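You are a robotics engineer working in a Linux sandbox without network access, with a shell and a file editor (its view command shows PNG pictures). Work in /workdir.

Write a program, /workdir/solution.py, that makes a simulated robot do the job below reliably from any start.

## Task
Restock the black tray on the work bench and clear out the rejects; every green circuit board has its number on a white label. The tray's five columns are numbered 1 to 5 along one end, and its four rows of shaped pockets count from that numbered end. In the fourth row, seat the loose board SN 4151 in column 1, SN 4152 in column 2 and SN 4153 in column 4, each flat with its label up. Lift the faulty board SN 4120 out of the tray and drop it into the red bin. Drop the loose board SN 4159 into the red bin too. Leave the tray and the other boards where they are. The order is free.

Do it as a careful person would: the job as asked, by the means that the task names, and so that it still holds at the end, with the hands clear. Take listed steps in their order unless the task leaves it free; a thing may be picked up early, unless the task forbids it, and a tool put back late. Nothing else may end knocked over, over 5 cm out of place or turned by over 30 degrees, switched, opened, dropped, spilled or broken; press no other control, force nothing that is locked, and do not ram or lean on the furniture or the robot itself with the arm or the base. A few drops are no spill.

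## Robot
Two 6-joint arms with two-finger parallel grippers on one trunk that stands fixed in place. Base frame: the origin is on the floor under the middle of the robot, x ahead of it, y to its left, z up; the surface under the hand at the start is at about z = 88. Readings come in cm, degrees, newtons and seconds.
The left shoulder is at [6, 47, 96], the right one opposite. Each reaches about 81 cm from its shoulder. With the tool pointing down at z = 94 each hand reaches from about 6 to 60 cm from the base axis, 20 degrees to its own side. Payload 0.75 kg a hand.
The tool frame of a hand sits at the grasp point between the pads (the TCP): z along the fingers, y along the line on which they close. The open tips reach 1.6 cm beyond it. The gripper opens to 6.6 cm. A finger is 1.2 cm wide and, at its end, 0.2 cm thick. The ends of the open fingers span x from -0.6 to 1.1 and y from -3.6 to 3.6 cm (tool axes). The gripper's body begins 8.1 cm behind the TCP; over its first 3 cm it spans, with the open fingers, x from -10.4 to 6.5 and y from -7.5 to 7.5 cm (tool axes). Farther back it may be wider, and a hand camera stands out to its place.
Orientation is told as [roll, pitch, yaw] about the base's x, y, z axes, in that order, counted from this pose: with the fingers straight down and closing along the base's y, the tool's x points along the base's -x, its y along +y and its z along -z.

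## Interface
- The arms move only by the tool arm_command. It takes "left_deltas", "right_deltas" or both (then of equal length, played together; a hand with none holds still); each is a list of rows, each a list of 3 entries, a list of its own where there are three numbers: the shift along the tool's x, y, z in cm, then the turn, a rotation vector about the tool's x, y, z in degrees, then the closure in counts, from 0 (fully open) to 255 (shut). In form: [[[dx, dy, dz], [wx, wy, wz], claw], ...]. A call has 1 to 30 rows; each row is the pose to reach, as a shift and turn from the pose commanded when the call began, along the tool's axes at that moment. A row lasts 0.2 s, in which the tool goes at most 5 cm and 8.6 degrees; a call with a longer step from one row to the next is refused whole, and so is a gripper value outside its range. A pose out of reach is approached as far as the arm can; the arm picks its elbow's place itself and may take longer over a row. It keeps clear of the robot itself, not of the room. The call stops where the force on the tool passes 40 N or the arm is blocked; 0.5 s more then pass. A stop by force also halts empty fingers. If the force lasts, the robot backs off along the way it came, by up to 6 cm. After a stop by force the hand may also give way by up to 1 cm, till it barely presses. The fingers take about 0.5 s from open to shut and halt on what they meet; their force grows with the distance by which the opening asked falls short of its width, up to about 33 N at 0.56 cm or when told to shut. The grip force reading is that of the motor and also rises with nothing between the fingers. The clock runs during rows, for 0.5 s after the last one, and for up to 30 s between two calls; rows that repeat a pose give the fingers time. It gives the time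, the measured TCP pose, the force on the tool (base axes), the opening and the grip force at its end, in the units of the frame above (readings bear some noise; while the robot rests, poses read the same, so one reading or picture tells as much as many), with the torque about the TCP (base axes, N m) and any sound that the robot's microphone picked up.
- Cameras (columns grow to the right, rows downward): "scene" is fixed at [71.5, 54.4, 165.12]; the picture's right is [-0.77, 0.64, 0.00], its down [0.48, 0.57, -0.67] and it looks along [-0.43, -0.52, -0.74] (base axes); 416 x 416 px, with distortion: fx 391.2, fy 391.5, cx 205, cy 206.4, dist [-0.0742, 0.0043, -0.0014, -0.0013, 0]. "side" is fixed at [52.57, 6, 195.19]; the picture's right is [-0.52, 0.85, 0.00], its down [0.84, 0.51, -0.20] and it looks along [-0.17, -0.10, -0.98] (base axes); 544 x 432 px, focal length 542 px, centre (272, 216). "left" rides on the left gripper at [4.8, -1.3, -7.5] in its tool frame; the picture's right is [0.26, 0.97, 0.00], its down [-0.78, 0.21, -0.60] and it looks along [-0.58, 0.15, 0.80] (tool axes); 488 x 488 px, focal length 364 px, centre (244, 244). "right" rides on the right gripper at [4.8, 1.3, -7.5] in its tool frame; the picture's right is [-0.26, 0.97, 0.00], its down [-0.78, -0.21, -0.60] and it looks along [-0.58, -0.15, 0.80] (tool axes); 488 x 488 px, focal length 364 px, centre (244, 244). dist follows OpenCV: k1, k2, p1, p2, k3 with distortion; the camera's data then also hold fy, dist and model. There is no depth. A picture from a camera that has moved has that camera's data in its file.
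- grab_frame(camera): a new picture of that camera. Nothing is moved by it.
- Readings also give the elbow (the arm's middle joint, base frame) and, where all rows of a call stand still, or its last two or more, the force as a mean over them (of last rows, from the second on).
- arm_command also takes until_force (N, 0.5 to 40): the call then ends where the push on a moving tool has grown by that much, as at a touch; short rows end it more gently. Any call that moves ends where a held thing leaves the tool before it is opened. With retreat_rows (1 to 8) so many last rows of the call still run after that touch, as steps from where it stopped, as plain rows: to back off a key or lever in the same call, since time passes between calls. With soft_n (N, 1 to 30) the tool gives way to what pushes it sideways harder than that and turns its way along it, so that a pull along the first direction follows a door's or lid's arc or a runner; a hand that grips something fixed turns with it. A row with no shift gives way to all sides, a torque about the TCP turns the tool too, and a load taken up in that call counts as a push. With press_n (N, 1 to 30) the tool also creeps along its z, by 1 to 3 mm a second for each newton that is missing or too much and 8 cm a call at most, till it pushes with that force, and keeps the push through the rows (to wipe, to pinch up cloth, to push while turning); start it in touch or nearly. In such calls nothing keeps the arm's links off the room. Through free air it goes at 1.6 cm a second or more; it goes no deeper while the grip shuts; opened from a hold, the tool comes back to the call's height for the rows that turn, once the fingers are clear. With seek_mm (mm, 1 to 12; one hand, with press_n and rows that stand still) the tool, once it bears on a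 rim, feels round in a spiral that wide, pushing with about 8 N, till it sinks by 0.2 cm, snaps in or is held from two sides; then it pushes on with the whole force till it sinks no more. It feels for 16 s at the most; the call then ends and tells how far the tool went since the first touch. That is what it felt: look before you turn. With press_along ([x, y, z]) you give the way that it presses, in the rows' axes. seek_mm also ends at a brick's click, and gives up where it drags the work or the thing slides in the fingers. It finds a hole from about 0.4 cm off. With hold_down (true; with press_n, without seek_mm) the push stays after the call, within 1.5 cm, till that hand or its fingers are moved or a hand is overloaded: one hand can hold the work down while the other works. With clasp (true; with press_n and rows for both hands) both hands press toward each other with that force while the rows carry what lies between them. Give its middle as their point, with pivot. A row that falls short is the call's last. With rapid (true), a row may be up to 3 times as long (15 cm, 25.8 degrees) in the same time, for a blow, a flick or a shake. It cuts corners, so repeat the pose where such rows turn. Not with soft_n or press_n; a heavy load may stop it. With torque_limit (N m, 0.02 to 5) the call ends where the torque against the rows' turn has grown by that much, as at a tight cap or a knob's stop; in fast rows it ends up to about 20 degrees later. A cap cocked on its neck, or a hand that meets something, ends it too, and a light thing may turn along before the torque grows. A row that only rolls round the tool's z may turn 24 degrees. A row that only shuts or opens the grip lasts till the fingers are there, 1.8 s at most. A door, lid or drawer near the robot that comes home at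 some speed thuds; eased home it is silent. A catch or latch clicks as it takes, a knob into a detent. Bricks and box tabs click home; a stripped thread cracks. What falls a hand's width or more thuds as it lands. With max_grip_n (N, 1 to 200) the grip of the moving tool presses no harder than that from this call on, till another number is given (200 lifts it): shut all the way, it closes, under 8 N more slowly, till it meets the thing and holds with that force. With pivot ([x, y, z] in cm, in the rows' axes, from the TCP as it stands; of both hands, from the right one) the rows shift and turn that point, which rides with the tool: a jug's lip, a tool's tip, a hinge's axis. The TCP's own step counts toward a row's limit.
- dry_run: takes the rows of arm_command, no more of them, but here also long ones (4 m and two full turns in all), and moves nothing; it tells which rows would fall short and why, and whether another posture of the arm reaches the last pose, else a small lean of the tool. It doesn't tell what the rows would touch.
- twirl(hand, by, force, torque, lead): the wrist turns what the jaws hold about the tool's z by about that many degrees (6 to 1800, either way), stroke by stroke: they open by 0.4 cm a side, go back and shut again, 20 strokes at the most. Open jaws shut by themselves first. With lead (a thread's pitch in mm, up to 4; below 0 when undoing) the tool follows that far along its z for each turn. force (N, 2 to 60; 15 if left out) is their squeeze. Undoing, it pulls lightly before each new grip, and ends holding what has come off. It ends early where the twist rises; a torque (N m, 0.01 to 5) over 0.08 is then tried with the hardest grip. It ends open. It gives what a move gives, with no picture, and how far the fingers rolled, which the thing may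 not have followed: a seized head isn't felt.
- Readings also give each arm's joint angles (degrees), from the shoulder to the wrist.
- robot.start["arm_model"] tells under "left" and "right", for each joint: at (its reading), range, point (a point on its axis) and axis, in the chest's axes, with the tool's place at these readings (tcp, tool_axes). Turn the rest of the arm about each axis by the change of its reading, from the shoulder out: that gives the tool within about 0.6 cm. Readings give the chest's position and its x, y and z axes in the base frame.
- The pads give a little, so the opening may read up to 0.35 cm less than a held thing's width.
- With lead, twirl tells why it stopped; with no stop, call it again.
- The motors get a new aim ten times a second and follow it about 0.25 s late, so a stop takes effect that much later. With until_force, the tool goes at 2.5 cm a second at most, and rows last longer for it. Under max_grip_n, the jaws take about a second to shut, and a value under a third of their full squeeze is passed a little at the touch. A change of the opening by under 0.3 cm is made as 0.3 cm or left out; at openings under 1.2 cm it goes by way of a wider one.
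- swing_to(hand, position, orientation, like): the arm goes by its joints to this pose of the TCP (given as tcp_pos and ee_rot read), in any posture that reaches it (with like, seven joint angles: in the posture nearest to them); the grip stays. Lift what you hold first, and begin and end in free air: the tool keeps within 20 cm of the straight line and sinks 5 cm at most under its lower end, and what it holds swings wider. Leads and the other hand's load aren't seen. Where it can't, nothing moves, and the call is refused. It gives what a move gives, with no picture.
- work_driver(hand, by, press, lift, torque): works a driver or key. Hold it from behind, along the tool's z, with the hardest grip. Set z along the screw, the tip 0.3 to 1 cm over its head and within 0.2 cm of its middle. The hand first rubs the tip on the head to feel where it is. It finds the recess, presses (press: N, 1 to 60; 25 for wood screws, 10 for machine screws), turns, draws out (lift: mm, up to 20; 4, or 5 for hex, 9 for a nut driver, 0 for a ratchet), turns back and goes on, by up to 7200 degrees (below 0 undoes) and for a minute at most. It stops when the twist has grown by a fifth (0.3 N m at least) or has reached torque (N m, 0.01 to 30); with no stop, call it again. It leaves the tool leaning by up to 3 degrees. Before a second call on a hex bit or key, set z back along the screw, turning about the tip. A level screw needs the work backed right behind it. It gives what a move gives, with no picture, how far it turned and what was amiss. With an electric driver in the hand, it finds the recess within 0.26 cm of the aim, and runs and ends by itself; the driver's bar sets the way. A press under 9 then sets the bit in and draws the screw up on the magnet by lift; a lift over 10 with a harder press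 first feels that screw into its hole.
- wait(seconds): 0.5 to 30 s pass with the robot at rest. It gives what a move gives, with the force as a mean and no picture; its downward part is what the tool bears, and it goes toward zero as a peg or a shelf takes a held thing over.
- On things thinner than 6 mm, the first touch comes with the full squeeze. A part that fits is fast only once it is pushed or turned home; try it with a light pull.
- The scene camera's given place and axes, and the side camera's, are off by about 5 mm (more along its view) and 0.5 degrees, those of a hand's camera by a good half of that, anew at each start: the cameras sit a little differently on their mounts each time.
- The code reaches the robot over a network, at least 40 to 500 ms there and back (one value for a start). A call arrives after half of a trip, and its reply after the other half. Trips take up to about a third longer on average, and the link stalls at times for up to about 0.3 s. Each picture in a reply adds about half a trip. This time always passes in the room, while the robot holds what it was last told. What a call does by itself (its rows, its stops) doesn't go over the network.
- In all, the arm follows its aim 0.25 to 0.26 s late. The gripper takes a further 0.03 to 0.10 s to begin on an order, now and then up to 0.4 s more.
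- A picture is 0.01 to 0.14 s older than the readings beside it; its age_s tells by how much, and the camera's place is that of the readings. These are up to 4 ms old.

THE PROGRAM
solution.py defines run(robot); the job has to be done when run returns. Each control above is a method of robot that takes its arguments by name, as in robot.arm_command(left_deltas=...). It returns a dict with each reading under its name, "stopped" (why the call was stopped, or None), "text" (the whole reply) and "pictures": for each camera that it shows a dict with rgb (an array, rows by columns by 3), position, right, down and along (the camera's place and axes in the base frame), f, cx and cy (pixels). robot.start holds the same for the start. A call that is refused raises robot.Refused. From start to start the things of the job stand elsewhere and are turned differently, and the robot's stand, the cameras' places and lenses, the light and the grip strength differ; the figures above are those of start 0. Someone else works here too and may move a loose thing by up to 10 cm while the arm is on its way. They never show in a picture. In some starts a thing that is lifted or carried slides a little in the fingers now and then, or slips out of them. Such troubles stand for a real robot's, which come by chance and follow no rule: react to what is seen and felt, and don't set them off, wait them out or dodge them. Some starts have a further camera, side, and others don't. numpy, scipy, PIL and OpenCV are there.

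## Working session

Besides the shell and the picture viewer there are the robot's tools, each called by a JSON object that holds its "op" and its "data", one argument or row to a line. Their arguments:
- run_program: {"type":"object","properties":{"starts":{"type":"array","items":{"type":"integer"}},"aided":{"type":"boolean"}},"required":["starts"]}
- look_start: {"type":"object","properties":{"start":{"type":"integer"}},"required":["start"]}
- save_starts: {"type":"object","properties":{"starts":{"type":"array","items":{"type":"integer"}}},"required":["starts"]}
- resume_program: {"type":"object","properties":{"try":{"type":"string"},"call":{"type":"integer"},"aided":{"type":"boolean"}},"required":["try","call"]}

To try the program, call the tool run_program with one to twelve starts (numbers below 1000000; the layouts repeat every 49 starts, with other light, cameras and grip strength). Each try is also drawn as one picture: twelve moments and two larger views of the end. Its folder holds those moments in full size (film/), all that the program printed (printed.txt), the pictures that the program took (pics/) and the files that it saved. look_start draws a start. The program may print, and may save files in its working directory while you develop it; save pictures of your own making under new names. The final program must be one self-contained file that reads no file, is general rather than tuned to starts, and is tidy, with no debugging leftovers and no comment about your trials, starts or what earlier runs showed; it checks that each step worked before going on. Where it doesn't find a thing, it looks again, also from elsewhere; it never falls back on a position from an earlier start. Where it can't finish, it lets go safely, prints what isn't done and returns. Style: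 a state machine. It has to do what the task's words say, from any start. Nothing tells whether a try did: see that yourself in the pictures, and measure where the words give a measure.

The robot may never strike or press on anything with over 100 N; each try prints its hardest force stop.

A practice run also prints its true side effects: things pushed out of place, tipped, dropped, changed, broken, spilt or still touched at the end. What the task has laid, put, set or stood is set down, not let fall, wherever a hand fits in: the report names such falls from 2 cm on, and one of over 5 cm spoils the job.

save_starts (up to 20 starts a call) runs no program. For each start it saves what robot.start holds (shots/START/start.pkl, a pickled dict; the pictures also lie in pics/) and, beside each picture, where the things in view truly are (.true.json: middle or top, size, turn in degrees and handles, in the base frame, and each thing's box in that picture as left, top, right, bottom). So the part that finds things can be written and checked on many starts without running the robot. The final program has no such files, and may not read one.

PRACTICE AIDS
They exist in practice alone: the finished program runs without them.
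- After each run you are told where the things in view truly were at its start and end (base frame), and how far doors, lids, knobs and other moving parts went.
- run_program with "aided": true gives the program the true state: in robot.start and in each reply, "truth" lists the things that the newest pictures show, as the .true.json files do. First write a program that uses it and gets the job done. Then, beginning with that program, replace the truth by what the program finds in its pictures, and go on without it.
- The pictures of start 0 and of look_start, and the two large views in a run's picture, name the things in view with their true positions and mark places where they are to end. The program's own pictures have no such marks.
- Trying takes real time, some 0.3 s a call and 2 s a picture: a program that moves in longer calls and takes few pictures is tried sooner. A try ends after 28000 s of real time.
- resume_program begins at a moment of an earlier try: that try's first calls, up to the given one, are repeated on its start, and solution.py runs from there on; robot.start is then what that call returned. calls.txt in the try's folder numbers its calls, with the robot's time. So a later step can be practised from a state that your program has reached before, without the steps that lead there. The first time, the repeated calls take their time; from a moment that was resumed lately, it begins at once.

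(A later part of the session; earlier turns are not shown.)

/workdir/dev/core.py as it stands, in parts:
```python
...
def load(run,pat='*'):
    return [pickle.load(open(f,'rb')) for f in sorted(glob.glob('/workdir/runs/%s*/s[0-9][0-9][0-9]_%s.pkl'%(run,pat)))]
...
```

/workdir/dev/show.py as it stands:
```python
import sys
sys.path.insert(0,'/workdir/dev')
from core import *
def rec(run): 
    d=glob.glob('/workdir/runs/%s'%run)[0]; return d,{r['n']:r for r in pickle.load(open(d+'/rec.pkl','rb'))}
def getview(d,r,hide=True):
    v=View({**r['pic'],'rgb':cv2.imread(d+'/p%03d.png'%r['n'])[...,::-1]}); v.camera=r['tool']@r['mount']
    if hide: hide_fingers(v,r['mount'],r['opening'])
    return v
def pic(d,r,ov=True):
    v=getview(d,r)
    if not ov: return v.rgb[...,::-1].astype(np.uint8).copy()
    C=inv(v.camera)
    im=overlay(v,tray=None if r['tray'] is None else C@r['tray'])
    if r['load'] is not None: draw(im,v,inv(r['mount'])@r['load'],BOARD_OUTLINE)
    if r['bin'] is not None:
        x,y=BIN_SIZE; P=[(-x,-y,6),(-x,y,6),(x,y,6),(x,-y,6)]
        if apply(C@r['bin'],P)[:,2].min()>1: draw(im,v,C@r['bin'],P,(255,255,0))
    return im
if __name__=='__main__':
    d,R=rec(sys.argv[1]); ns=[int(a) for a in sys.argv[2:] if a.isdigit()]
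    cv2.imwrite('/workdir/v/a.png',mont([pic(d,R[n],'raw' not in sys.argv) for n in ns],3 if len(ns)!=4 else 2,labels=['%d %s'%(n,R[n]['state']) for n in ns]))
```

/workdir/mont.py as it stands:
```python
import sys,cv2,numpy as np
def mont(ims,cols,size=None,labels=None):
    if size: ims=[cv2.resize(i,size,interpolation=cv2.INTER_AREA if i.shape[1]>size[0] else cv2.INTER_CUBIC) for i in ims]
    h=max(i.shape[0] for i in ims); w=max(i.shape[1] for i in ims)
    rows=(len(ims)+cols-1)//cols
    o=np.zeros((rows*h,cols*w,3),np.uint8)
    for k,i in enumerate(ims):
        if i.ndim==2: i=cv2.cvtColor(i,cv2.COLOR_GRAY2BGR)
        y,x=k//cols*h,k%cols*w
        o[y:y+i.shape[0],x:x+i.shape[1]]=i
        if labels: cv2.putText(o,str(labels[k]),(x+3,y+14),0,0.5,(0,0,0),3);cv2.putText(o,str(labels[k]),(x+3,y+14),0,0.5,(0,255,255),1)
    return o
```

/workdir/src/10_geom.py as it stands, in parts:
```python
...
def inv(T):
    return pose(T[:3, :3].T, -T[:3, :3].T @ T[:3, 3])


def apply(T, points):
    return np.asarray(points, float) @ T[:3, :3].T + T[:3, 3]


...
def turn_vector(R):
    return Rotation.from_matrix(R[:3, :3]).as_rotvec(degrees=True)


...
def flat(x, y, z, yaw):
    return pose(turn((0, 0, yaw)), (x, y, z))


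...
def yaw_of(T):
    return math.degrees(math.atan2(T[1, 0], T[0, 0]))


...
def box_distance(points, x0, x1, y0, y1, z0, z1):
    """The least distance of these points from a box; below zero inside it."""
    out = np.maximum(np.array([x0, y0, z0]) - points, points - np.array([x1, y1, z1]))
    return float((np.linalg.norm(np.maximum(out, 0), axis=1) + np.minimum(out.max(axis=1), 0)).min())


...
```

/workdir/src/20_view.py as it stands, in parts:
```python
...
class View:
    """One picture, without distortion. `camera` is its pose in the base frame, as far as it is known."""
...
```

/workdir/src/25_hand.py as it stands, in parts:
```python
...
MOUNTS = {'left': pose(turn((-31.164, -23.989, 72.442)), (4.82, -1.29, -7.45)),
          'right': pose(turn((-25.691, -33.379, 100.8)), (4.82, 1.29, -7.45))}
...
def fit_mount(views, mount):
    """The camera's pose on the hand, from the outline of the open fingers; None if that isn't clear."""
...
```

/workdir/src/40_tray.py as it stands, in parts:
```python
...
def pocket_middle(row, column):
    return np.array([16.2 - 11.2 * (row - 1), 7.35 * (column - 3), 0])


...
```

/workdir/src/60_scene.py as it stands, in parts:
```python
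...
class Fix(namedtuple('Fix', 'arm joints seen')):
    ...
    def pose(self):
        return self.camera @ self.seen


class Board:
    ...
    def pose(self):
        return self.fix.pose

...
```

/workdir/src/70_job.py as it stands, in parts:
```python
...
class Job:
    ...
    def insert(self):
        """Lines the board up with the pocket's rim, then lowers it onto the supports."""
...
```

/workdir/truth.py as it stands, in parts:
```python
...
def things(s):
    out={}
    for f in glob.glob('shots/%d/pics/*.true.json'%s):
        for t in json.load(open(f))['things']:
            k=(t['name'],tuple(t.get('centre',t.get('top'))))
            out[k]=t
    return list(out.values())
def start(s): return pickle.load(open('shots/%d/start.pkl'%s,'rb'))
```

```bash
cd /workdir && grep -v "  play" runs/007_start6/log.txt | cut -c1-170 | awk '$2>314' | grep -v "steer\|op2.88 $\|op2.90 $\|RECOVER\|INSPECT\|APPROACH" | awk 'NR<75' | grep -v "watch True" ; python3 dev/show.py 007_start6 21 22 36 45 46 53
```

```text
 179  314.5   p64 r tcp[ 48.01 -11.    96.24] op1.58 tip@board[-0.15  0.08  0.09] r[-0.4 25.5  0.1] 
 183  318.7   p65 r tcp[ 48.19 -10.79  95.  ] op1.58 tip@board[-0.15  0.08  0.08] r[-0.5 25.4  0.1] 
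 185  320.4   p66 r tcp[ 48.16 -10.86  93.9 ] op1.58 tip@board[-0.15  0.08  0.09] r[-0.4 25.4  0.1] 
 189  324.5   p67 r tcp[ 48.23 -10.88  93.04] op1.58 tip@board[-0.16  0.08  0.06] r[ 0.3 25.4  0.1] 
 189  324.5 RELEASE 4152
 193  331.6   p68 r tcp[ 48.22 -11.04  99.13] op2.28 tray d[-0.03  0.01 -0.07] 0.52 sd[0.03 0.02 0.04] 
 198  348.4   p69 l tcp[ 57.22  30.51 100.15] op6.60 
 201  352.8 TAKE 4159
 214  369.6 LIFT 4159
 216  371.8   p74 l tcp[56.85 32.32 91.75] op1.62 tip@board[ 0.01 -0.01 -0.12] r[-4.2 -0.5  0.2] 
 218  375.1   p75 l tcp[ 56.87  32.3  100.12] op1.62 tip@board[ 0.01 -0.01 -0.11] r[-4.1 -0.5  0.2] 
 218  375.1 CARRY_TO_BIN 4159
 220  380.8   p76 l tcp[ 42.65  23.15 107.27] op1.62 tip@board[ 0.03 -0.03 -0.15] r[-4.1 -1.   0.2] 
 220  380.8     bin True True [44.   30.21] 112
 220  380.8 DROP 4159
 229  400.8   p78 l tcp[ 54.59  23.75 101.34] op2.90 tray d[-0.73  0.14 -0.18] 0.44 sd[0.07 0.11 0.15] 
 231  404.1   p79 l tcp[ 52.71  25.53 102.66] op2.90 tray d[ 0.07 -0.01 -0.01] 0.08 sd[0.17 0.16 0.18] 
 233  409.2   p80 l tcp[ 56.27  22.41 100.38] op2.90 tray d[-0.05 -0.08 -0.11] 0.16 sd[0.05 0.09 0.14] 
 235  413.8 TAKE 4153
 254  436.2 LIFT 4153
 256  438.4   p86 l tcp[56.89 23.94 91.13] op1.58 tip@board[-0.05  0.05  0.09] r[  0.7 -18.5   0.1] 
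 258  441.9   p87 l tcp[ 56.96  24.01 100.06] op1.58 tray d[0.14 0.08 0.03] 0.08 sd[0.15 0.25 0.21] tip@board[-0.01  0.01  0.4 ] r[ -0.  -16.4   0.5] 
 258  441.9 CARRY_TO_POCKET 4153
 260  446.1 STOPPED stopped in row 9 (left hand): the held thing left the tool; the commanded pose is now the measured one
 260  446.1 SETBACK carry_to_pocket the left arm was stopped: stopped in row 9 (left hand): the held thing left the tool; the commanded pose is now the measured one
 261  446.1   p88 l tcp[ 53.12  13.62 102.37] op0.00 tray d[-0.  0. -0.] 0.00 sd[0.11 0.25 0.17] the board is not in the fingers as it should be
 264  450.2   p89 l tcp[ 56.99  12.13 102.09] op2.31 tray d[-0.05 -0.03 -0.02] 0.17 sd[0.02 0.02 0.05] 
 264  450.2     watch False 4153 [ 57.04  14.88 100.97] rpy[ 11.  -14.5  -0.5] d0.00 tip [ 4.13 -1.49 -0.48] [-15.5 -10.3   3.7]
 264  450.2 SEARCH 4153
 267  459.6   p90 l tcp[ 44.05  24.7  116.98] op2.31 tray d[-0.   -0.01  0.19] 0.28 sd[0.1  0.09 0.18] 
 267  459.6     scan [((59.1, -21.8, 95.6), -6, 4151)] [(2, 5), (2, 4), (3, 4), (3, 5), (4, 3), (4, 5), (2, 3), (3, 2), (4, 2)]
 270  471.6   p91 l tcp[ 47.31  12.65 101.28] op2.31 tray d[-0.04 -0.13 -0.18] 0.39 sd[0.03 0.02 0.05] 
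 272  474.3   p92 l tcp[47.96 11.77 99.14] op2.31 tray d[ 0.02  0.05 -0.02] 0.07 sd[0.02 0.02 0.04] 
 272  474.3 TAKE 4120
 275  478.1   p93 l tcp[47.72 11.79 95.94] op2.31 tray d[-0.04  0.    0.01] 0.04 sd[0.03 0.01 0.03] 
 277  480.2   p94 l tcp[47.75 11.81 94.18] op2.31 tray d[-0.02  0.    0.  ] 0.02 sd[0.02 0.01 0.02] 
 284  487.8   p95 l tcp[47.84 11.91 93.17] op2.18 tray d[-0.01 -0.    0.  ] 0.05 sd[0.02 0.02 0.02] 
 285  489.5 LIFT 4120
 287  491.7   p96 l tcp[47.33 11.38 94.8 ] op1.58 tip@board[-0.03  0.07  0.  ] r[ 1.8 -0.6  0.2] 
 289  494.2   p97 l tcp[47.36 11.43 98.71] op1.58 tip@board[-0.03  0.07  0.02] r[ 1.9 -0.6  0.2] 
 289  494.2 CARRY_TO_BIN 4120
 292  501.5   p98 l tcp[ 42.53  23.23 107.1 ] op1.58 tip@board[-0.02  0.06 -0.01] r[ 1.6 -0.9  0.2] 
 292  501.5     bin True True [44.   30.21] 112
 292  501.5 DROP 4120
 298  513.8 SEARCH 4120
 301  522.3   p100 l tcp[ 39.43  22.72 118.57] op2.90 tray d[ 0.13 -0.15  0.12] 0.30 sd[0.07 0.09 0.16] 
 301  522.3     scan [((59.1, -21.8, 95.6), -6, 4151)] [(2, 5), (2, 4), (3, 4), (3, 5), (4, 3), (2, 3), (3, 2), (4, 2)]
 301  522.3 SEARCH 4120
 305  538.9   p101 l tcp[ 52.45  22.12 112.69] op2.90 tray d[-0.12  0.12 -0.1 ] 0.23 sd[0.03 0.04 0.11] 
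 305  538.9     scan [((59.1, -21.8, 95.6), -6, 4151), ((60.9, 15.9, 93.9), -10, None)] [(2, 5), (2, 4), (3, 4), (3, 5), (4, 3), (2, 3), (3, 2), (4, 2)]
 309  555.9   p102 l tcp[ 57.27  14.65 101.17] op2.90 tray d[-0.02  0.   -0.02] 0.21 sd[0.03 0.02 0.04] 
 311  559.4   p103 l tcp[ 57.12  15.87 101.28] op2.90 tray d[ 0.03  0.   -0.04] 0.12 sd[0.03 0.03 0.06] 
 313  564.4   p104 l tcp[ 57.04  14.44 101.18] op2.90 tray d[-0.05  0.02  0.1 ] 0.29 sd[0.03 0.03 0.05] 
```

View /workdir/v/a.png

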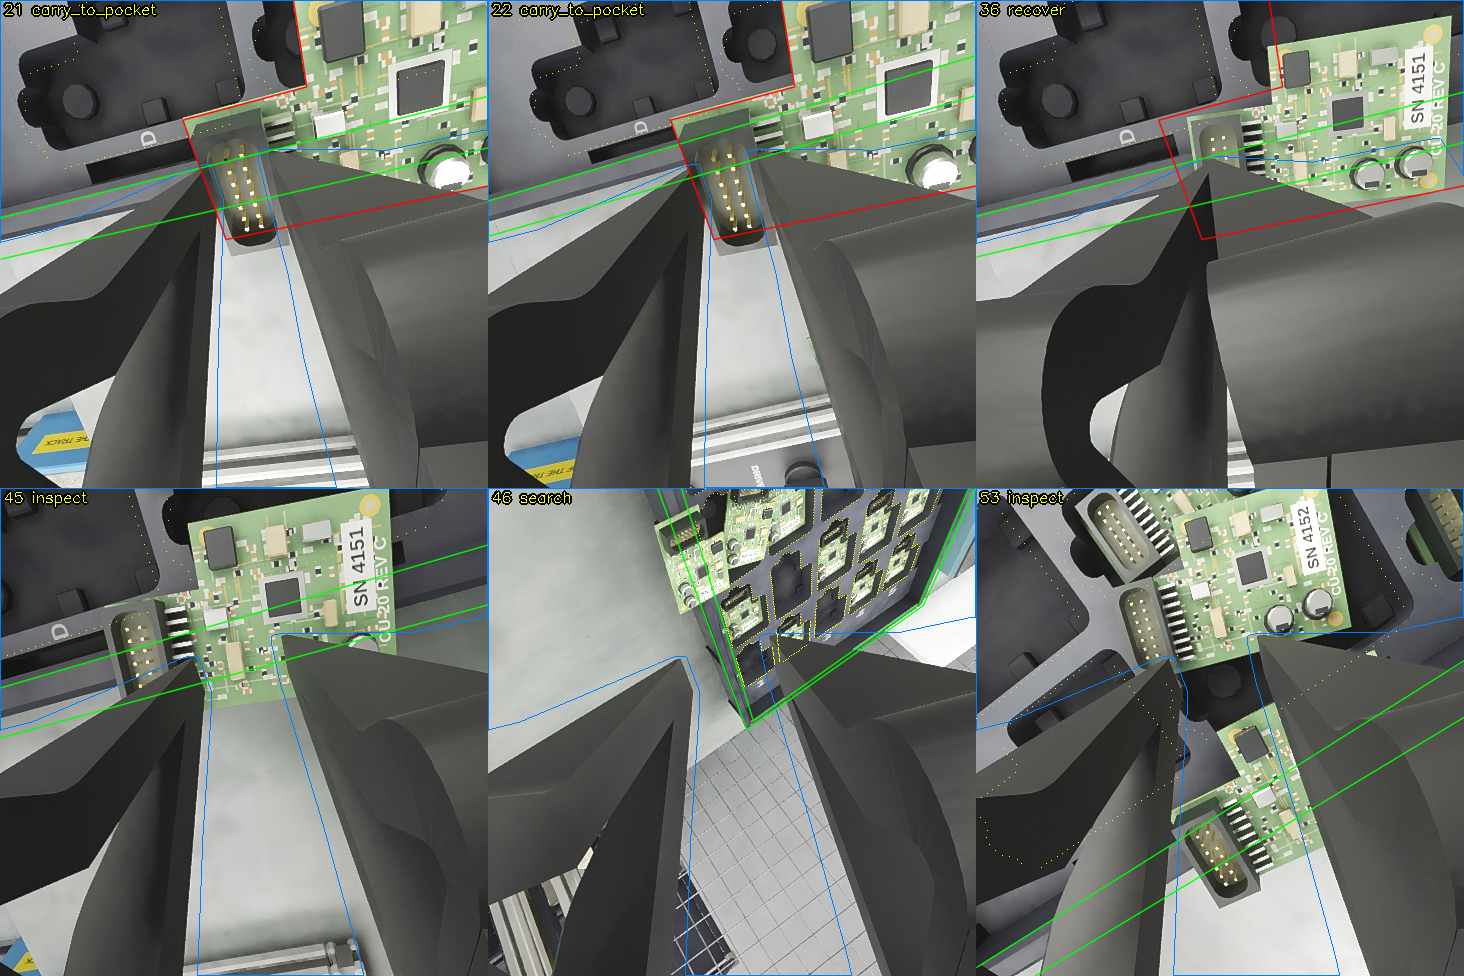

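```bash
cd /workdir && cat truth.py; python3 - <<'EOF'
from truth import *
T=things(6)
for k,v in (T.items() if isinstance(T,dict) else enumerate(T)): print(k,{a:b for a,b in v.items() if a not in('box',)})
EOF
```

```text
import json,glob,pickle
def things(s):
    out={}
    for f in glob.glob('shots/%d/pics/*.true.json'%s):
        for t in json.load(open(f))['things']:
            k=(t['name'],tuple(t.get('centre',t.get('top'))))
            out[k]=t
    return list(out.values())
def start(s): return pickle.load(open('shots/%d/start.pkl'%s,'rb'))
0 {'name': 'circuit board', 'centre': [52.2, -28.3, 88.7], 'size': [5.8, 9.2, 1.4], 'yaw': -93.0, 'tilt': 0, 'foot_top_z': [88.0, 89.3]}
1 {'name': 'bench tray pocket D1', 'top': [51.2, -16.7, 91.1], 'size': [6.3, 9.8], 'yaw': 90.0}
2 {'name': 'circuit board', 'centre': [62.2, -38.3, 88.7], 'size': [5.8, 9.2, 1.4], 'yaw': 98.0, 'tilt': 0, 'foot_top_z': [88.0, 89.3]}
3 {'name': 'bench tray pocket D2', 'top': [51.2, -9.4, 91.1], 'size': [6.3, 9.8], 'yaw': 90.0}
4 {'name': 'circuit board', 'centre': [60.6, 24.0, 88.7], 'size': [5.8, 9.2, 1.4], 'yaw': 90.0, 'tilt': 0, 'foot_top_z': [88.0, 89.3]}
5 {'name': 'bench tray pocket D4', 'top': [51.2, 5.3, 91.1], 'size': [6.3, 9.8], 'yaw': 90.0}
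6 {'name': 'circuit board', 'centre': [51.2, 12.7, 91.8], 'size': [5.8, 9.2, 1.4], 'yaw': 90.0, 'tilt': 0, 'foot_top_z': [91.1, 92.4]}
7 {'name': 'rework bin', 'centre': [44.3, 30.0, 91.0], 'size': [16.0, 11.5, 6.0], 'yaw': 111.0, 'tilt': 0, 'foot_top_z': [88.0, 94.0]}
8 {'name': 'circuit board', 'centre': [60.6, 33.0, 88.7], 'size': [5.8, 9.2, 1.4], 'yaw': 90.0, 'tilt': 0, 'foot_top_z': [88.0, 89.3]}
9 {'name': 'red stop button', 'centre': [45.5, -64.5, 91.8], 'handles': [[45.5, -64.5, 92.3]], 'moves': 'slides', 'axis': [0.0, 0.0, -1.0], 'now': 0.0, 'shut_open': [0.0, 0.7]}
10 {'name': 'black far button', 'centre': [44.4, -53.0, 90.4], 'handles': [[44.4, -53.0, 90.9]], 'moves': 'slides', 'axis': [0.0, 0.0, -1.0], 'now': -0.0, 'shut_open': [0.0, 0.4]}
11 {'name': 'white near button', 'centre': [44.4, -48.0, 90.4], 'handles': [[44.4, -48.0, 90.9]], 'moves': 'slides', 'axis': [0.0, 0.0, -1.0], 'now': -0.0, 'shut_open': [0.0, 0.4]}
12 {'name': 'circuit board', 'centre': [51.2, -2.0, 91.8], 'size': [5.8, 9.2, 1.4], 'yaw': 90.0, 'tilt': 0, 'foot_top_z': [91.1, 92.4]}
13 {'name': 'clamp switch', 'centre': [54.5, -56.0, 90.9], 'handles': [[54.5, -56.0, 91.6]], 'moves': 'turns', 'axis': [0.0, 0.0, -1.0], 'pivot': [54.5, -56.0, 89.8], 'now': 0.0, 'shut_open': [0.0, 90.0]}
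14 {'name': 'circuit board', 'centre': [62.4, 12.7, 91.8], 'size': [5.8, 9.2, 1.4], 'yaw': 90.0, 'tilt': 0, 'foot_top_z': [91.1, 92.4]}
15 {'name': 'circuit board', 'centre': [62.4, 5.3, 91.8], 'size': [5.8, 9.2, 1.4], 'yaw': 90.0, 'tilt': 0, 'foot_top_z': [91.1, 92.4]}
```

View /workdir/runs/007_start6/film.png

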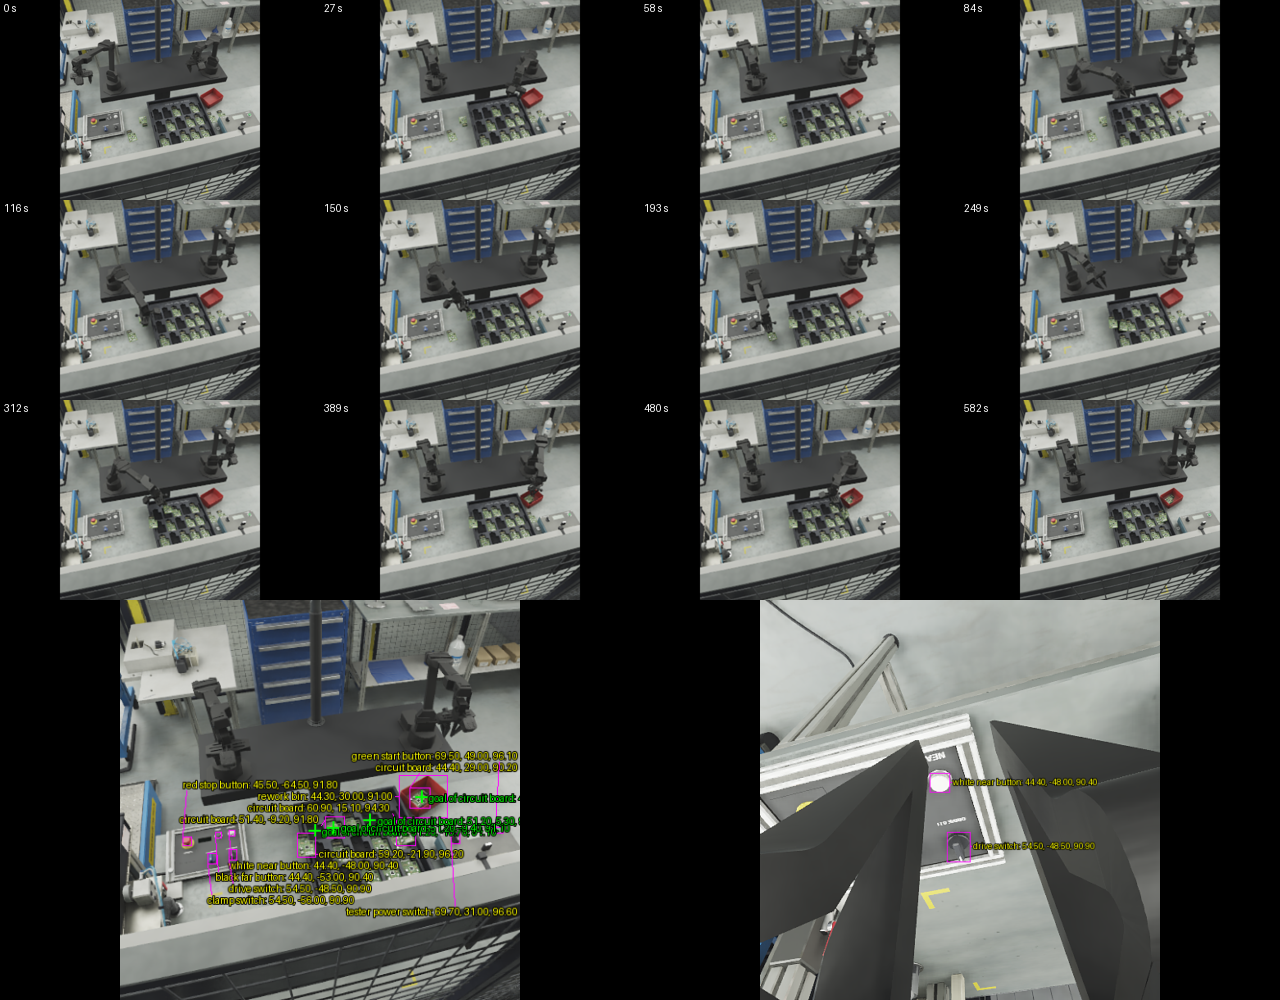

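```bash
cd /workdir && awk '$1>=275 && $1<=289' runs/007_start6/log.txt | cut -c1-210 | grep -v watch; echo; awk '$1>=105 && $1<=117' runs/007_start0/log.txt | cut -c1-210 | grep -v watch;  awk '$1>=150 && $1<=159' runs/007_start0/log.txt | cut -c1-210 | grep -v watch
```

```text
 275  478.1   p93 l tcp[47.72 11.79 95.94] op2.31 tray d[-0.04  0.    0.01] 0.04 sd[0.03 0.01 0.03] 
 276  480.2       play n5 [ 0.    0.    3.25  0.   -2.93  0.  ] err [-0.    0.12 -0.1  -0.1  -0.03 -0.  ] s0 [-0.16 -0.78 -0.3  -0.01  0.2  -0.13] xyz [ 0.06 -0.   -0.06]
 277  480.2   p94 l tcp[47.75 11.81 94.18] op2.31 tray d[-0.02  0.    0.  ] 0.02 sd[0.02 0.01 0.02] 
 278  482.0       play n3 [ 0.    0.    2.02  0.   -1.99  0.  ] err [-0.15  0.04 -0.14 -0.02 -0.16 -0.1 ] s0 [-0.16 -0.9   0.3   0.1  -0.17 -0.13] xyz [0.17 0.04 0.03]
 279  483.1       play n1 [0.   0.   0.   0.44 0.24 0.  ] err [-0.04 -0.01 -0.01 -0.26 -0.05  0.  ] s0 [-0.02 -0.9   0.3   0.11 -0.04 -0.03] xyz [0.09 0.08 0.01]
 280  484.3       play n1 [0.   0.   0.   0.35 0.   0.  ] err [-0.   -0.01 -0.   -0.35  0.   -0.  ] s0 [ 0.02 -0.89  0.3   0.2   0.2  -0.03] xyz [0.08 0.09 0.01]
 281  485.5       play n1 [0.   0.   0.   0.35 0.   0.  ] err [-0.16 -0.    0.01  0.07  0.01 -0.  ] s0 [ 0.02 -0.88  0.3   0.2   0.2  -0.03] xyz [ 0.08  0.1  -0.  ]
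 282  486.6       play n1 [ 0.    0.    0.    0.33  0.   -0.19] err [-0.11 -0.    0.01 -0.04  0.01 -0.01] s0 [ 0.18 -0.88  0.29  0.13  0.19 -0.03] xyz [ 0.07  0.1  -0.  ]
 283  487.8       play n1 [0.   0.   0.   0.32 0.   0.  ] err [-0.11  0.    0.   -0.02  0.    0.  ] s0 [ 0.2  -0.88  0.28  0.2   0.17 -0.19] xyz [ 0.07  0.09 -0.  ]
 284  487.8   p95 l tcp[47.84 11.91 93.17] op2.18 tray d[-0.01 -0.    0.  ] 0.05 sd[0.02 0.02 0.02] 
 285  489.5 LIFT 4120
 286  491.7       play n6 [ 0.    0.08 -3.97  0.    3.89  0.1 ] err [ 0.27  0.58 -0.33  0.32  0.24 -0.  ] s0 [ 0.2  -0.88  0.28  0.2   0.17 -0.19] xyz [-0.23 -0.29 -0.37]
 287  491.7   p96 l tcp[47.33 11.38 94.8 ] op1.58 tip@board[-0.03  0.07  0.  ] r[ 1.8 -0.6  0.2] 
 288  494.2       play n7 [-0.02 -2.92 -4.65  0.07  3.69  0.24] err [-0.18  1.45 -0.15  0.33  0.38  0.06] s0 [-0.07 -0.03  0.03 -0.12 -0.04  0.2 ] xyz [ 0.03  0.05 -1.3 ]
 289  494.2   p97 l tcp[47.36 11.43 98.71] op1.58 tip@board[-0.03  0.07  0.02] r[ 1.9 -0.6  0.2] 
 289  494.2 CARRY_TO_BIN 4120

 105  266.3       play n3 [ 0.    0.    2.11  0.   -2.82  0.3 ] err [-0.02  0.08 -0.67 -0.21  0.31  0.4 ] s0 [-0.13  0.01 -0.23 -0.2   0.13 -0.18] xyz [0.19 0.15 0.28]
 106  268.0       play n2 [ 0.    0.    0.49  0.    0.   -0.97] err [ 0.03  0.02  0.19  0.01 -0.33 -0.03] s0 [-0.1  -0.07  0.3   0.01 -0.2  -0.2 ] xyz [-0.02  0.03 -0.11]
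 107  269.4       play n1 [0.   0.   0.   0.   0.   0.28] err [ 0.02  0.02  0.05 -0.09 -0.    0.12] s0 [-0.14 -0.09  0.11 -0.    0.13 -0.17] xyz [ 0.   -0.03 -0.04]
 108  270.9       play n1 [ 0.    0.    0.    0.    0.   -0.29] err [-0.02  0.02  0.13 -0.01 -0.19  0.29] s0 [-0.15 -0.11  0.06  0.09  0.13  0.08] xyz [ 0.02 -0.01 -0.08]
 109  272.4       play n1 [ 0.    0.    0.    0.    0.   -0.41] err [-0.   -0.02  0.32 -0.   -0.28  0.21] s0 [-0.13 -0.13 -0.06  0.1   0.2  -0.2 ] xyz [-0.03 -0.06 -0.15]
 110  274.1       play n2 [ 0.    0.   -0.69  0.24  0.68  0.32] err [-0.02  0.01  0.31  0.15  0.33 -0.22] s0 [-0.13 -0.11 -0.3   0.1   0.2  -0.2 ] xyz [-0.17 -0.21 -0.17]
 111  274.1   p37 r tcp[27.96 -9.67 94.13] op1.60 tray d[ 0.01 -0.   -0.04] 0.11 sd[0.02 0.02 0.07] tip@board[-0.03  0.04  0.01] r[ 0.5  1.  -0. ] 
 111  274.1     steer h0.70 mean [-0.2  -0.22 -0.17] max [0.2  0.23 0.2 ]
 112  276.6       play n3 [ 0.    0.    1.32  0.   -2.63  0.24] err [ 0.02  0.02 -0.04 -0.09 -0.09  0.16] s0 [-0.11 -0.13 -0.3   0.05 -0.13  0.2 ] xyz [0.04 0.04 0.01]
 113  276.6   p38 r tcp[28.14 -9.42 93.49] op1.60 tray d[-0.02 -0.01 -0.02] 0.11 sd[0.02 0.03 0.05] tip@board[-0.04  0.05  0.05] r[0.9 1.2 0.1] 
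 113  276.6     steer h-0.05 mean [0.03 0.02 0.03] max [0.06 0.06 0.18]
 113  276.6 RELEASE 4152
 115  281.5       play n6 [-0.   -1.1  -2.35 -0.04  3.44  0.12] err [ 0.15  0.69  0.26 -0.48 -0.13  0.38] s0 [-0.13 -0.15  0.3   0.14 -0.11  0.04] xyz [-0.01 -0.1  -0.66]
 116  283.9       play n6 [-0.   -1.77 -5.89 -0.04  7.66  0.19] err [-0.02 -0.09  0.15 -0.12 -0.11  0.31] s0 [-0.2  -0.9  -0.3   0.2   0.2  -0.18] xyz [ 0.03 -0.06 -0.01]
 117  283.9   p39 r tcp[28.22 -9.64 99.17] op2.28 tray d[-0.01 -0.06  0.04] 0.70 sd[0.02 0.02 0.05] 
 117  283.9 INSPECT 4152
 150  340.5   p50 r tcp[ 28.01 -16.88  95.23] op1.60 tip@board[-0.04 -0.02 -0.18] r[ 0.7 -0.1  0.1] 
 150  340.5     steer h1.80 mean [-0.05 -0.03  0.04] max [0.06 0.05 0.05]
 151  343.2       play n4 [ 0.    0.    2.42  0.   -3.67  0.  ] err [ 0.03  0.    0.02  0.01 -0.1   0.3 ] s0 [-0.12  0.53  0.23  0.2   0.14  0.2 ] xyz [-0.01  0.04 -0.01]
 152  343.2   p51 r tcp[ 27.99 -16.86  94.04] op1.60 tip@board[-0.04 -0.02 -0.16] r[ 0.8 -0.2  0.1] 
 152  343.2     steer h0.70 mean [-0.03 -0.    0.01] max [0.04 0.01 0.14]
 153  345.6       play n3 [ 0.    1.09  0.    0.   -0.22  0.  ] err [-0.03 -0.18  0.18 -0.01 -0.39 -0.1 ] s0 [-0.15  0.53  0.28  0.18 -0.1  -0.1 ] xyz [0.05 0.02 0.03]
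 154  347.1       play n1 [0.   0.   0.   0.   0.15 0.  ] err [ 0.01  0.13  0.05  0.01 -0.15  0.  ] s0 [-0.12  0.9   0.1   0.2   0.19 -0.  ] xyz [ 0.    0.02 -0.11]
 155  347.1   p52 r tcp[ 28.03 -16.83  93.25] op1.60 tip@board[-0.05 -0.01 -0.13] r[1.  0.  0.1] 
 155  347.1     steer h-0.05 mean [-0.    0.01 -0.09] max [0.   0.02 0.18]
 155  347.1 RELEASE 4151
 157  351.9       play n6 [-0.   -1.37 -2.27 -0.    3.64  0.01] err [-0.04 -0.1   0.46  0.28 -0.36 -0.01] s0 [-0.13  0.77  0.05  0.19  0.2  -0.  ] xyz [-0.12 -0.06 -0.16]
 158  354.5       play n6 [-0.   -2.18 -5.5  -0.02  7.67  0.06] err [ 0.06 -0.21  0.07 -0.16 -0.23  0.24] s0 [-0.08 -0.8  -0.3  -0.15  0.2   0.16] xyz [0.04 0.02 0.1 ]
 159  354.5   p53 r tcp[ 28.   -16.97  99.27] op2.28 tray d[-0.21 -0.05  0.01] 0.32 sd[0.03 0.03 0.08] 
 159  354.5 INSPECT 4151
```

```bash
cd /workdir && cat > dev/layouts.py <<'EOF'
import sys; sys.path.insert(0,'/workdir/dev'); sys.path.insert(0,'/workdir')
from core import *
from truth import things
def layout(s):
    T=things(s); out={}
    p={t['name'][-2:]:t for t in T if 'pocket' in t['name']}
    k=sorted(p)[0]; col=int(k[1]); yaw=p[k]['yaw']-90
    out['tray']=flat(*p[k]['top'][:2],92.35,yaw)@inv(pose(None,pocket_middle(4,col)))
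    b=[t for t in T if t['name']=='rework bin']
    out['bin']=flat(*b[0]['centre'][:2],88,b[0]['yaw']) if b else None
    out['boards']=[flat(*t['centre'][:2],88.16,t['yaw']-90) for t in T if t['name']=='circuit board' and t['centre'][2]<89.5]
    out['other']={t['name']:t['centre'] for t in T if 'centre' in t and t['name'] not in('circuit board','rework bin')}
    return out
if __name__=='__main__':
  for s in range(40):
    L=layout(s); I=inv(L['tray']); o='%2d tray %5.1f %5.1f'%(s,*L['tray'][:2,3])
    if L['bin'] is not None: o+=' bin %5.1f %5.1f %4.0f'%(*(I@L['bin'])[:2,3],yaw_of(L['bin']))
    for B in sorted(L['boards'],key=lambda B:B[1,3]):
        g=apply(B,(-3.415,-0.95,0.45)); r=I@B
        d=box_distance(apply(inv(L['bin']),[g]),-8,8,-5.75,5.75,0,6) if L['bin'] is not None else -1
        o+=' | %5.1f %5.1f %4.0f'%(*r[:2,3],yaw_of(r))+(' d%.1f'%d if r[1,3]>0 else '')
    print(o)
EOF
python3 dev/layouts.py
```

```text
 0 tray  50.0  -0.4 bin -20.5  31.0  -90 |  -9.6 -38.8   29 |  -2.1 -27.7   -2 |  -8.0  26.0    0 d3.3 |  -8.0  35.0    0 d3.3
 1 tray  60.0  -2.1 bin -20.5  31.0  -90 |  -9.4 -38.3   83 |  -9.4 -26.0   -2 |  -8.0  26.0    0 d3.3 |  -8.0  35.0    0 d3.3
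 2 tray  53.0  -2.0 bin -20.5  31.0  -90 |  -4.7 -36.3  -31 | -17.3 -35.4 -175 |  -8.0  26.0    0 d3.3 |  -8.0  35.0    0 d3.3
 3 tray  50.0  -1.7 bin -20.5  31.0  -90 |  -9.0 -39.8 -137 | -21.4 -38.2   30 |  -8.0  26.0    0 d3.3 |  -8.0  35.0    0 d3.3
 4 tray  55.0   3.1 bin -21.8  33.9  108 |  -5.8 -37.1  -19 |  -9.1 -27.6   -9 |  -8.0  26.0    0 d3.9 |  -8.0  35.0    0 d4.2
 5 tray  50.0  -0.2 bin -21.2  31.9 -101 | -21.0 -35.0  165 |  -2.9 -28.3 -126 |  -8.0  26.3    0 d5.1 |  -8.0  35.3    0 d3.4
 6 tray  68.6  -2.0 bin -24.3  32.0  111 |  -6.4 -36.3    8 | -16.4 -26.3  177 |  -8.0  26.0    0 d4.9 |  -8.0  35.0    0 d7.0
 7 tray  62.2  -2.0 bin -20.5  31.0  -90 | -12.1 -30.5 -171 |  -1.0 -27.3    4 |  -8.0  26.0    0 d3.3 |  -8.0  35.0    0 d3.3
 8 tray  50.0  -2.5 bin -20.5  31.0  -90 | -10.6 -39.0 -157 |  -6.9 -26.8  174 |  -8.0  26.0    0 d3.3 |  -8.0  35.0    0 d3.3
 9 tray  50.0  -4.6 bin -20.5  31.0  -90 | -19.2 -35.9    2 |  -7.0 -26.0    0 |  -8.0  26.0    0 d3.3 |  -8.0  35.0    0 d3.3
10 tray  55.0 -15.2 bin -20.5  31.0  -90 |  -4.2 -34.5 -175 |  -6.4 -25.8  179 |  -8.0  26.0    0 d3.3 |  -8.0  35.0    0 d3.3
11 tray  60.0  -2.8 bin -21.7  32.7   94 | -14.1 -37.3   79 |  -5.7 -25.5 -178 |  -8.0  26.0    0 d4.0 |  -8.0  35.0    0 d4.6
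12 tray  55.0  -8.6 bin -20.5  31.0  -90 | -16.2 -37.6  109 | -14.6 -27.4   -4 |  -8.0  26.0    0 d3.3 |  -8.0  35.0    0 d3.3
13 tray  50.0  -3.6 bin -21.3  34.0  -77 |  -7.0 -35.7   20 |  -7.0 -26.0    0 |  -8.0  26.0    0 d3.5 |  -8.0  35.0    0 d3.9
14 tray  60.0  -3.2 bin -21.5  38.4  100 |  -9.2 -37.6  -99 |  -7.0 -26.0    0 |  -8.0  26.0    0 d7.1 |  -8.0  35.0    0 d3.4
15 tray  50.0  -4.2 bin -20.5  31.0  -90 | -21.8 -35.2  105 |  -3.5 -33.9  -74 |  -8.0  26.0    0 d3.3 |  -8.0  35.0    0 d3.3
16 tray  50.0  -5.0 bin -20.9  40.2  -85 | -20.4 -43.0  105 |  -7.0 -26.0    0 |  -8.0  26.0    0 d8.3 |  -8.0  35.0    0 d3.2
17 tray  50.0  -4.1 bin -20.5  31.0  -90 | -18.6 -27.4    3 |  -5.3 -26.5 -180 |  -8.0  26.0    0 d3.3 |  -8.0  35.0    0 d3.3
18 tray  53.4  -7.0 bin -23.9  36.8  176 |  -8.6 -36.0 -146 | -13.4 -26.0   -5 |  -8.0  26.0    0 d7.3 |  -8.0  35.0    0 d4.6
19 tray  55.0  -9.2 bin -20.5  31.0  -90 | -15.7 -28.6  128 |  -4.1 -27.4 -176 |  -8.0  26.0    0 d3.3 |  -8.0  35.0    0 d3.3
20 tray  50.0  -6.3 bin -20.5  31.2  -90 |  -9.0 -39.0  161 | -10.3 -26.1   10 |  -8.0  26.2    0 d3.3 |  -8.0  35.2    0 d3.3
21 tray  57.8   3.0 bin -20.5  31.0  -90 | -20.8 -33.6  -40 |  -7.0 -26.0    0 |  -8.0  26.0    0 d3.3 |  -8.0  35.0    0 d3.3
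22 tray  50.0   4.5 bin -20.5  31.0  -90 | -10.3 -43.5    2 | -17.7 -33.0   10 |  -8.0  26.0    0 d3.3 |  -8.0  35.0    0 d3.3
23 tray  55.0   0.0 bin -20.0  37.7  -89 | -22.0 -32.2   -2 |  -4.0 -27.8   -2 |  -8.0  26.0    0 d5.5 |  -8.0  35.0    0 d2.8
24 tray  53.7  -7.0 bin -23.2  42.2  -13 |  -8.2 -30.6 -157 | -20.2 -28.6  -23 |  -8.0  26.0    0 d11.1 |  -8.0  35.0    0 d5.3
25 tray  50.0  -8.0 bin -20.5  31.0  -90 | -11.5 -39.8 -142 |  -8.4 -27.0    0 |  -8.0  26.0    0 d3.3 |  -8.0  35.0    0 d3.3
26 tray  50.0   4.5 bin -20.5  31.0  -90 |  -4.9 -37.0 -155 | -18.4 -30.9 -161 |  -8.0  26.0    0 d3.3 |  -8.0  35.0    0 d3.3
27 tray  55.0  -2.2 bin -20.5  31.0  -90 | -15.5 -38.3   30 |  -2.1 -30.3  -72 |  -8.0  26.0    0 d3.3 |  -8.0  35.0    0 d3.3
28 tray  50.0  -3.3 bin -22.0  32.9   99 |  -6.6 -39.1   98 | -17.4 -26.8  175 |  -8.0  26.0    0 d3.8 |  -8.0  35.0    0 d4.9
29 tray  55.0  -0.2 bin -20.5  31.0  -90 |  -8.5 -36.1   27 | -13.9 -26.4  -12 |  -8.0  26.0    0 d3.3 |  -8.0  35.0    0 d3.3
30 tray  50.0  -7.8 bin -20.5  31.0  -90 |  -8.0 -39.9  116 |  -7.0 -26.0    0 |  -8.0  26.0    0 d3.3 |  -8.0  35.0    0 d3.3
31 tray  50.0 -15.1 bin -20.5  31.0  -90 |  -7.2 -34.7  163 |  -7.0 -26.0    0 |  -8.0  26.0    0 d3.3 |  -8.0  35.0    0 d3.3
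32 tray  62.9  -7.0 bin -24.1  35.8  -95 | -19.9 -31.4  -22 |  -5.3 -27.6    2 |  -8.0  26.0    0 d8.0 |  -8.0  35.0    0 d7.0
33 tray  52.6 -12.0 bin -23.5  32.2 -177 | -21.4 -35.3 -106 |  -7.0 -26.0    0 |  -8.0  26.0    0 d4.2 |  -8.0  35.0    0 d4.2
34 tray  58.1  -2.0 bin -24.0  40.2  -81 | -23.0 -32.8  -16 |  -7.0 -26.0    0 |  -8.0  26.0    0 d9.9 |  -8.0  35.0    0 d5.7
35 tray  50.0  -9.8 bin -20.5  31.0  -90 |  -4.6 -30.0  166 | -22.5 -28.6  145 |  -8.0  26.0    0 d3.3 |  -8.0  35.0    0 d3.3
36 tray  50.0   4.4 bin -20.0  34.2   90 | -19.1 -38.6 -151 |  -7.0 -26.0    0 |  -8.0  26.0    0 d3.1 |  -8.0  35.0    0 d2.8
37 tray  53.3  -2.0 bin -25.3  35.3   99 | -20.3 -33.5   37 |  -7.0 -26.0    0 |  -8.0  26.0    0 d7.7 |  -8.0  35.0    0 d7.8
38 tray  60.0  -3.0 bin -22.3  33.6 -102 | -21.2 -34.2   53 |  -8.7 -26.8   -4 |  -8.0  26.0    0 d6.7 |  -8.0  35.0    0 d4.8
39 tray  50.0  -4.5 bin -22.1  35.2   85 |  -7.8 -31.8  -17 | -17.8 -29.5   82 |  -8.0  26.0    0 d5.9 |  -8.0  35.0    0 d5.0
```

```bash
cd /workdir && grep -v "  play" runs/007_start6/log.txt | cut -c1-250 | sed -n 3,27p; grep " cal " runs/007_start5/log.txt | cut -c1-250; for s in 0 5 6; do echo $s; grep "tip@board" runs/007_start$s/log.txt | awk '{print $4, $0}' | sed -E 's/^(.) .*tip@board\[([^]]*)\].*/\1 \2/' | awk '{n[$1]++; s[$1]+=$2} END {for (k in n) print k, s[k]/n[k]}'; done; python3 - <<'EOF'
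import sys; sys.path.insert(0,'/workdir/dev')
from show import *
for run in ('007_start0','007_start5','007_start6','007_start10'):
    d,R=rec(run)
    for a in ('left','right'):
        rs=[r for r in R.values() if r['arm']==a]; ch=[r['n'] for r in rs if np.abs(r['mount']-MOUNTS[a]).max()>1e-6]
        print(run,a,'first',rs[0]['n'],'mount at',ch[:1],(rs[-1]['mount']-MOUNTS[a])[:3,3],turn_vector(rs[-1]['mount']@inv(MOUNTS[a])))
EOF
```

```text
   4   15.2   p1 l tcp[ 32.03   9.74 114.5 ] op6.60 
   4   15.2 CALIBRATE 
   6   20.5   p2 l tcp[ 50.51   8.92 106.09] op6.60 
   8   27.2   p3 l tcp[ 50.2   10.4  103.29] op6.60 tray d[-0.08 -0.43 -0.41] 0.32 sd[0.02 0.02 0.03] 
  10   31.4   p4 l tcp[ 49.18  10.11 101.46] op6.60 tray d[ 0.04 -0.04  0.05] 0.29 sd[0.03 0.02 0.05] 
  12   34.3   p5 l tcp[ 54.47   9.92 106.88] op6.60 tray d[-0.03  0.17  0.01] 0.42 sd[0.02 0.02 0.04] 
  16   45.4   p6 l tcp[ 46.19  10.74 113.36] op6.60 tray d[-0.03 -0.11 -0.  ] 0.10 sd[0.03 0.02 0.07] 
  16   45.4     cal [-0.    0.27 -0.07 -1.33  1.16  1.04] [-0.  0. -0. -0. -0.  0.] 88.01 rms 0.24 [68.44 -1.67 92.34] rpy[0. 0. 0.] [array([ 0.02, -0.25,  0.42]), array([0., 0., 0.])]
  16   45.4     scan [] [(2, 5), (2, 4), (3, 4), (3, 5), (4, 3), (4, 5), (2, 3), (3, 2)]
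  18   52.4   p7 l tcp[ 39.94  37.2  116.78] op6.60 tray d[-0.1   0.02  0.04] 0.19 sd[0.18 0.18 0.25] 
  18   52.4     bin True True [44.   30.21] 112
  18   52.4     scan [((60.3, 33.4, 88.2), 0, None), ((60.3, 24.4, 88.2), 0, None)] [(2, 5), (2, 4), (3, 4), (3, 5), (4, 3), (4, 5), (2, 3), (3, 2)]
  22   65.8   p8 r tcp[ 50.47  -7.33 105.5 ] op6.60 tray d[-0.2  -0.21  0.78] 1.54 sd[0.02 0.01 0.03] 
  25   71.1   p9 r tcp[ 50.04  -7.43 103.93] op6.60 tray d[0.21 0.24 0.11] 0.18 sd[0.02 0.01 0.03] 
  28   76.5   p10 r tcp[ 49.15  -7.62 101.83] op6.60 tray d[0.25 0.21 0.02] 0.34 sd[0.02 0.02 0.05] 
  30   79.6   p11 r tcp[ 54.89  -7.25 107.8 ] op6.60 tray d[ 0.06 -0.32  0.05] 0.43 sd[0.01 0.01 0.02] 
  33   88.2   p12 r tcp[ 46.53  -7.62 112.65] op6.60 tray d[-0.5  -0.23 -0.22] 0.59 sd[0.03 0.02 0.05] 
  33   88.2     cal [-0.08  0.55 -0.36 -1.45  1.12  1.06] [ 0.38  1.37 -0.82 -1.09 -0.21  1.52] 87.93 rms 0.62 [68.44 -1.69 92.11] rpy[-0.2 -0.1  0.2] [array([ 0.02, -0.25,  0.42]), array([0., 0., 0.])]
  33   88.2     scan [((60.5, 33.6, 88.2), 0, None), ((60.6, 24.6, 88.2), 0, None)] [(2, 5), (2, 4), (3, 4), (3, 5), (4, 3), (4, 5), (2, 3), (3, 2)]
  35   97.5   p13 r tcp[ 41.52 -38.63 115.72] op6.60 tray d[ 0.17 -0.08  0.11] 0.21 sd[0.18 0.15 0.26] 
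  35   97.5     scan [((60.5, 33.6, 88.2), 0, None), ((60.6, 24.6, 88.2), 0, None), ((62.2, -38.3, 88.2), 8, None), ((52.3, -28.3, 88.0), 178, None)] [(2, 5), (2, 4), (3, 4), (3, 5), (4, 3), (4, 5), (2, 3), (3, 2)]
  35   97.5 INSPECT 
  38  107.2   p14 r tcp[ 52.07 -24.79  99.23] op6.60 tray d[ 0.08 -0.16 -0.06] 0.62 sd[0.05 0.04 0.11] 
  38  107.2     watch True 4151 [ 52.47 -28.4   88.02] rpy[  0.9   0.5 177.7] d0.18 tip [ 3.82 -1.59  9.36] [ 1.  18.8  0.1]
  38  107.2 APPROACH 4151
  16   45.7     cal [-0.    0.22  0.44 -3.48 -1.61 -3.12] [ 0.  0.  0.  0. -0.  0.] 88.13 rms 0.47 [51.47  0.9  92.54] rpy[0.1 0.  1.2] [array([0., 0., 0.]), array([0., 0., 0.])]
  44  125.1     cal [ 2.24  0.41 -0.08 -3.61 -1.25 -2.91] [-0.14 -0.48  0.22 -0.8   1.81 -0.57] 88.14 rms 0.25 [49.53 -0.92 92.53] rpy[ 0.2  0.1 -0.9] [array([ 0.17, -0.07,  0.11]), array([0., 0., 0.])]
0
l -0.0483333
r -0.038125
5
l -0.0461538
r -0.0328571
6
l -0.01125
r -0.166296
007_start0 left first 1 mount at [7] [ 0.2   0.1  -0.15] [ 0.14  0.02 -0.22]
007_start0 right first 8 mount at [10] [ 0.09  0.06 -0.07] [-0.14  0.03  0.28]
007_start5 left first 1 mount at [7] [ 0.17 -0.07  0.11] [ 0.07  0.09 -0.17]
007_start5 right first 8 mount at [20] [ 0.09 -0.14 -0.26] [ 0.02 -0.04 -0.04]
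007_start6 left first 1 mount at [3] [ 0.02 -0.25  0.42] [ 0.25  0.   -0.29]
007_start6 right first 8 mount at [] [0. 0. 0.] [0. 0. 0.]
007_start10 left first 1 mount at [10] [ 0.03  0.13 -0.23] [ 0.14 -0.06 -0.19]
007_start10 right first 3 mount at [58] [ 0.24 -0.36 -0.09] [-0.03  0.02  0.07]
```

```bash
cd /workdir && python3 - <<'EOF'
import pickle,numpy as np
st=pickle.load(open('shots/0/start.pkl','rb'))
m=st['arm_model']['left']
for k in m: print(k,m[k])
import sys; sys.path.insert(0,'dev')
from core import *
ok={'left':0,'right':0}; bad=[]
for s in range(40):
    st=pickle.load(open('shots/%d/start.pkl'%s,'rb'))
    for h in ('left','right'):
        M=fit_mount([View(st['pictures'][h])],MOUNTS[h])
        ok[h]+=M is not None
        if M is None: bad.append((s,h,st[h+'_opening']))
print(ok,bad)
EOF
nproc; cat build.py
```

```text
at [49.92, 9.51, 0.0, 59.61, -0.02, 111.47, 49.82]
range [[-175.0, 175.0], [-104.0, 70.0], [0.0, 0.0], [2.0, 178.0], [-175.0, 175.0], [-105.0, 126.0], [-175.0, 175.0]]
point [[6.0, 47.0, -4.8], [6.0, 47.0, 0.0], [6.0, 47.0, 0.0], [12.97, 38.71, 28.6], [25.01, 24.41, 35.73], [31.02, 17.27, 39.3], [30.96, 17.35, 28.82]]
axis [[0.0, 0.0, -1.0], [0.7651, 0.6439, 0.0], [0.0, 0.0, 0.0], [0.7651, 0.6439, 0.0], [-0.6016, 0.7149, -0.3564], [0.765, 0.644, 0.0003], [0.0063, -0.008, 0.9999]]
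slides [False, False, False, False, False, False, False]
tcp [30.9, 17.43, 19.32]
tool_axes [[-1.0, 0.0008, 0.0056], [0.0008, 1.0, 0.008], [-0.0056, 0.008, -1.0]]
{'left': 8, 'right': 6} [(0, 'right', 6.6), (1, 'left', 6.6), (2, 'left', 6.6), (2, 'right', 6.6), (3, 'left', 6.6), (3, 'right', 6.6), (4, 'left', 6.6), (4, 'right', 6.6), (5, 'right', 6.59), (6, 'left', 6.6), (6, 'right', 6.6), (8, 'left', 6.59), (8, 'right', 6.59), (9, 'left', 6.6), (9, 'right', 6.6), (10, 'right', 6.6), (11, 'left', 6.59), (12, 'right', 6.59), (13, 'left', 6.6), (13, 'right', 6.6), (14, 'left', 6.59), (14, 'right', 6.59), (15, 'left', 6.61), (15, 'right', 6.61), (16, 'left', 6.6), (16, 'right', 6.6), (17, 'left', 6.59), (17, 'right', 6.59), (18, 'left', 6.6), (18, 'right', 6.6), (19, 'left', 6.61), (19, 'right', 6.61), (20, 'left', 6.59), (20, 'right', 6.59), (22, 'left', 6.59), (22, 'right', 6.59), (23, 'left', 6.61), (23, 'right', 6.61), (24, 'left', 6.61), (24, 'right', 6.61), (25, 'left', 6.6), (25, 'right', 6.6), (26, 'left', 6.6), (26, 'right', 6.6), (27, 'left', 6.6), (28, 'left', 6.59), (28, 'right', 6.59), (29, 'left', 6.6), (29, 'right', 6.6), (30, 'left', 6.59), (30, 'right', 6.59), (31, 'right', 6.6), (32, 'left', 6.59), (33, 'right', 6.61), (34, 'left', 6.6), (34, 'right', 6.6), (35, 'left', 6.61), (35, 'right', 6.61), (36, 'left', 6.6), (36, 'right', 6.6), (37, 'left', 6.6), (37, 'right', 6.6), (38, 'left', 6.6), (38, 'right', 6.6), (39, 'left', 6.6), (39, 'right', 6.6)]
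2
import glob,sys,textwrap
parts=[open(f).read().strip('\n') for f in sorted(glob.glob('/workdir/src/*.py'))]
face=open('/workdir/dev/face.txt').read().replace('\n','')
data="# ---------------------------------------------------------------- data\n\n# The top face of a board, as a JPEG picture on FACE_GRID.\nBOARD_FACE = (\n"+'\n'.join("    '%s'"%l for l in textwrap.wrap(face,116))+")\n"
s='\n\n\n'.join(parts)+'\n\n\n'+data
if 'dev' in sys.argv: s+=open('/workdir/dev/debug.py').read()
open('/workdir/solution.py','w').write(s)
compile(s,'solution.py','exec'); print(len(s.splitlines()),'lines')
```

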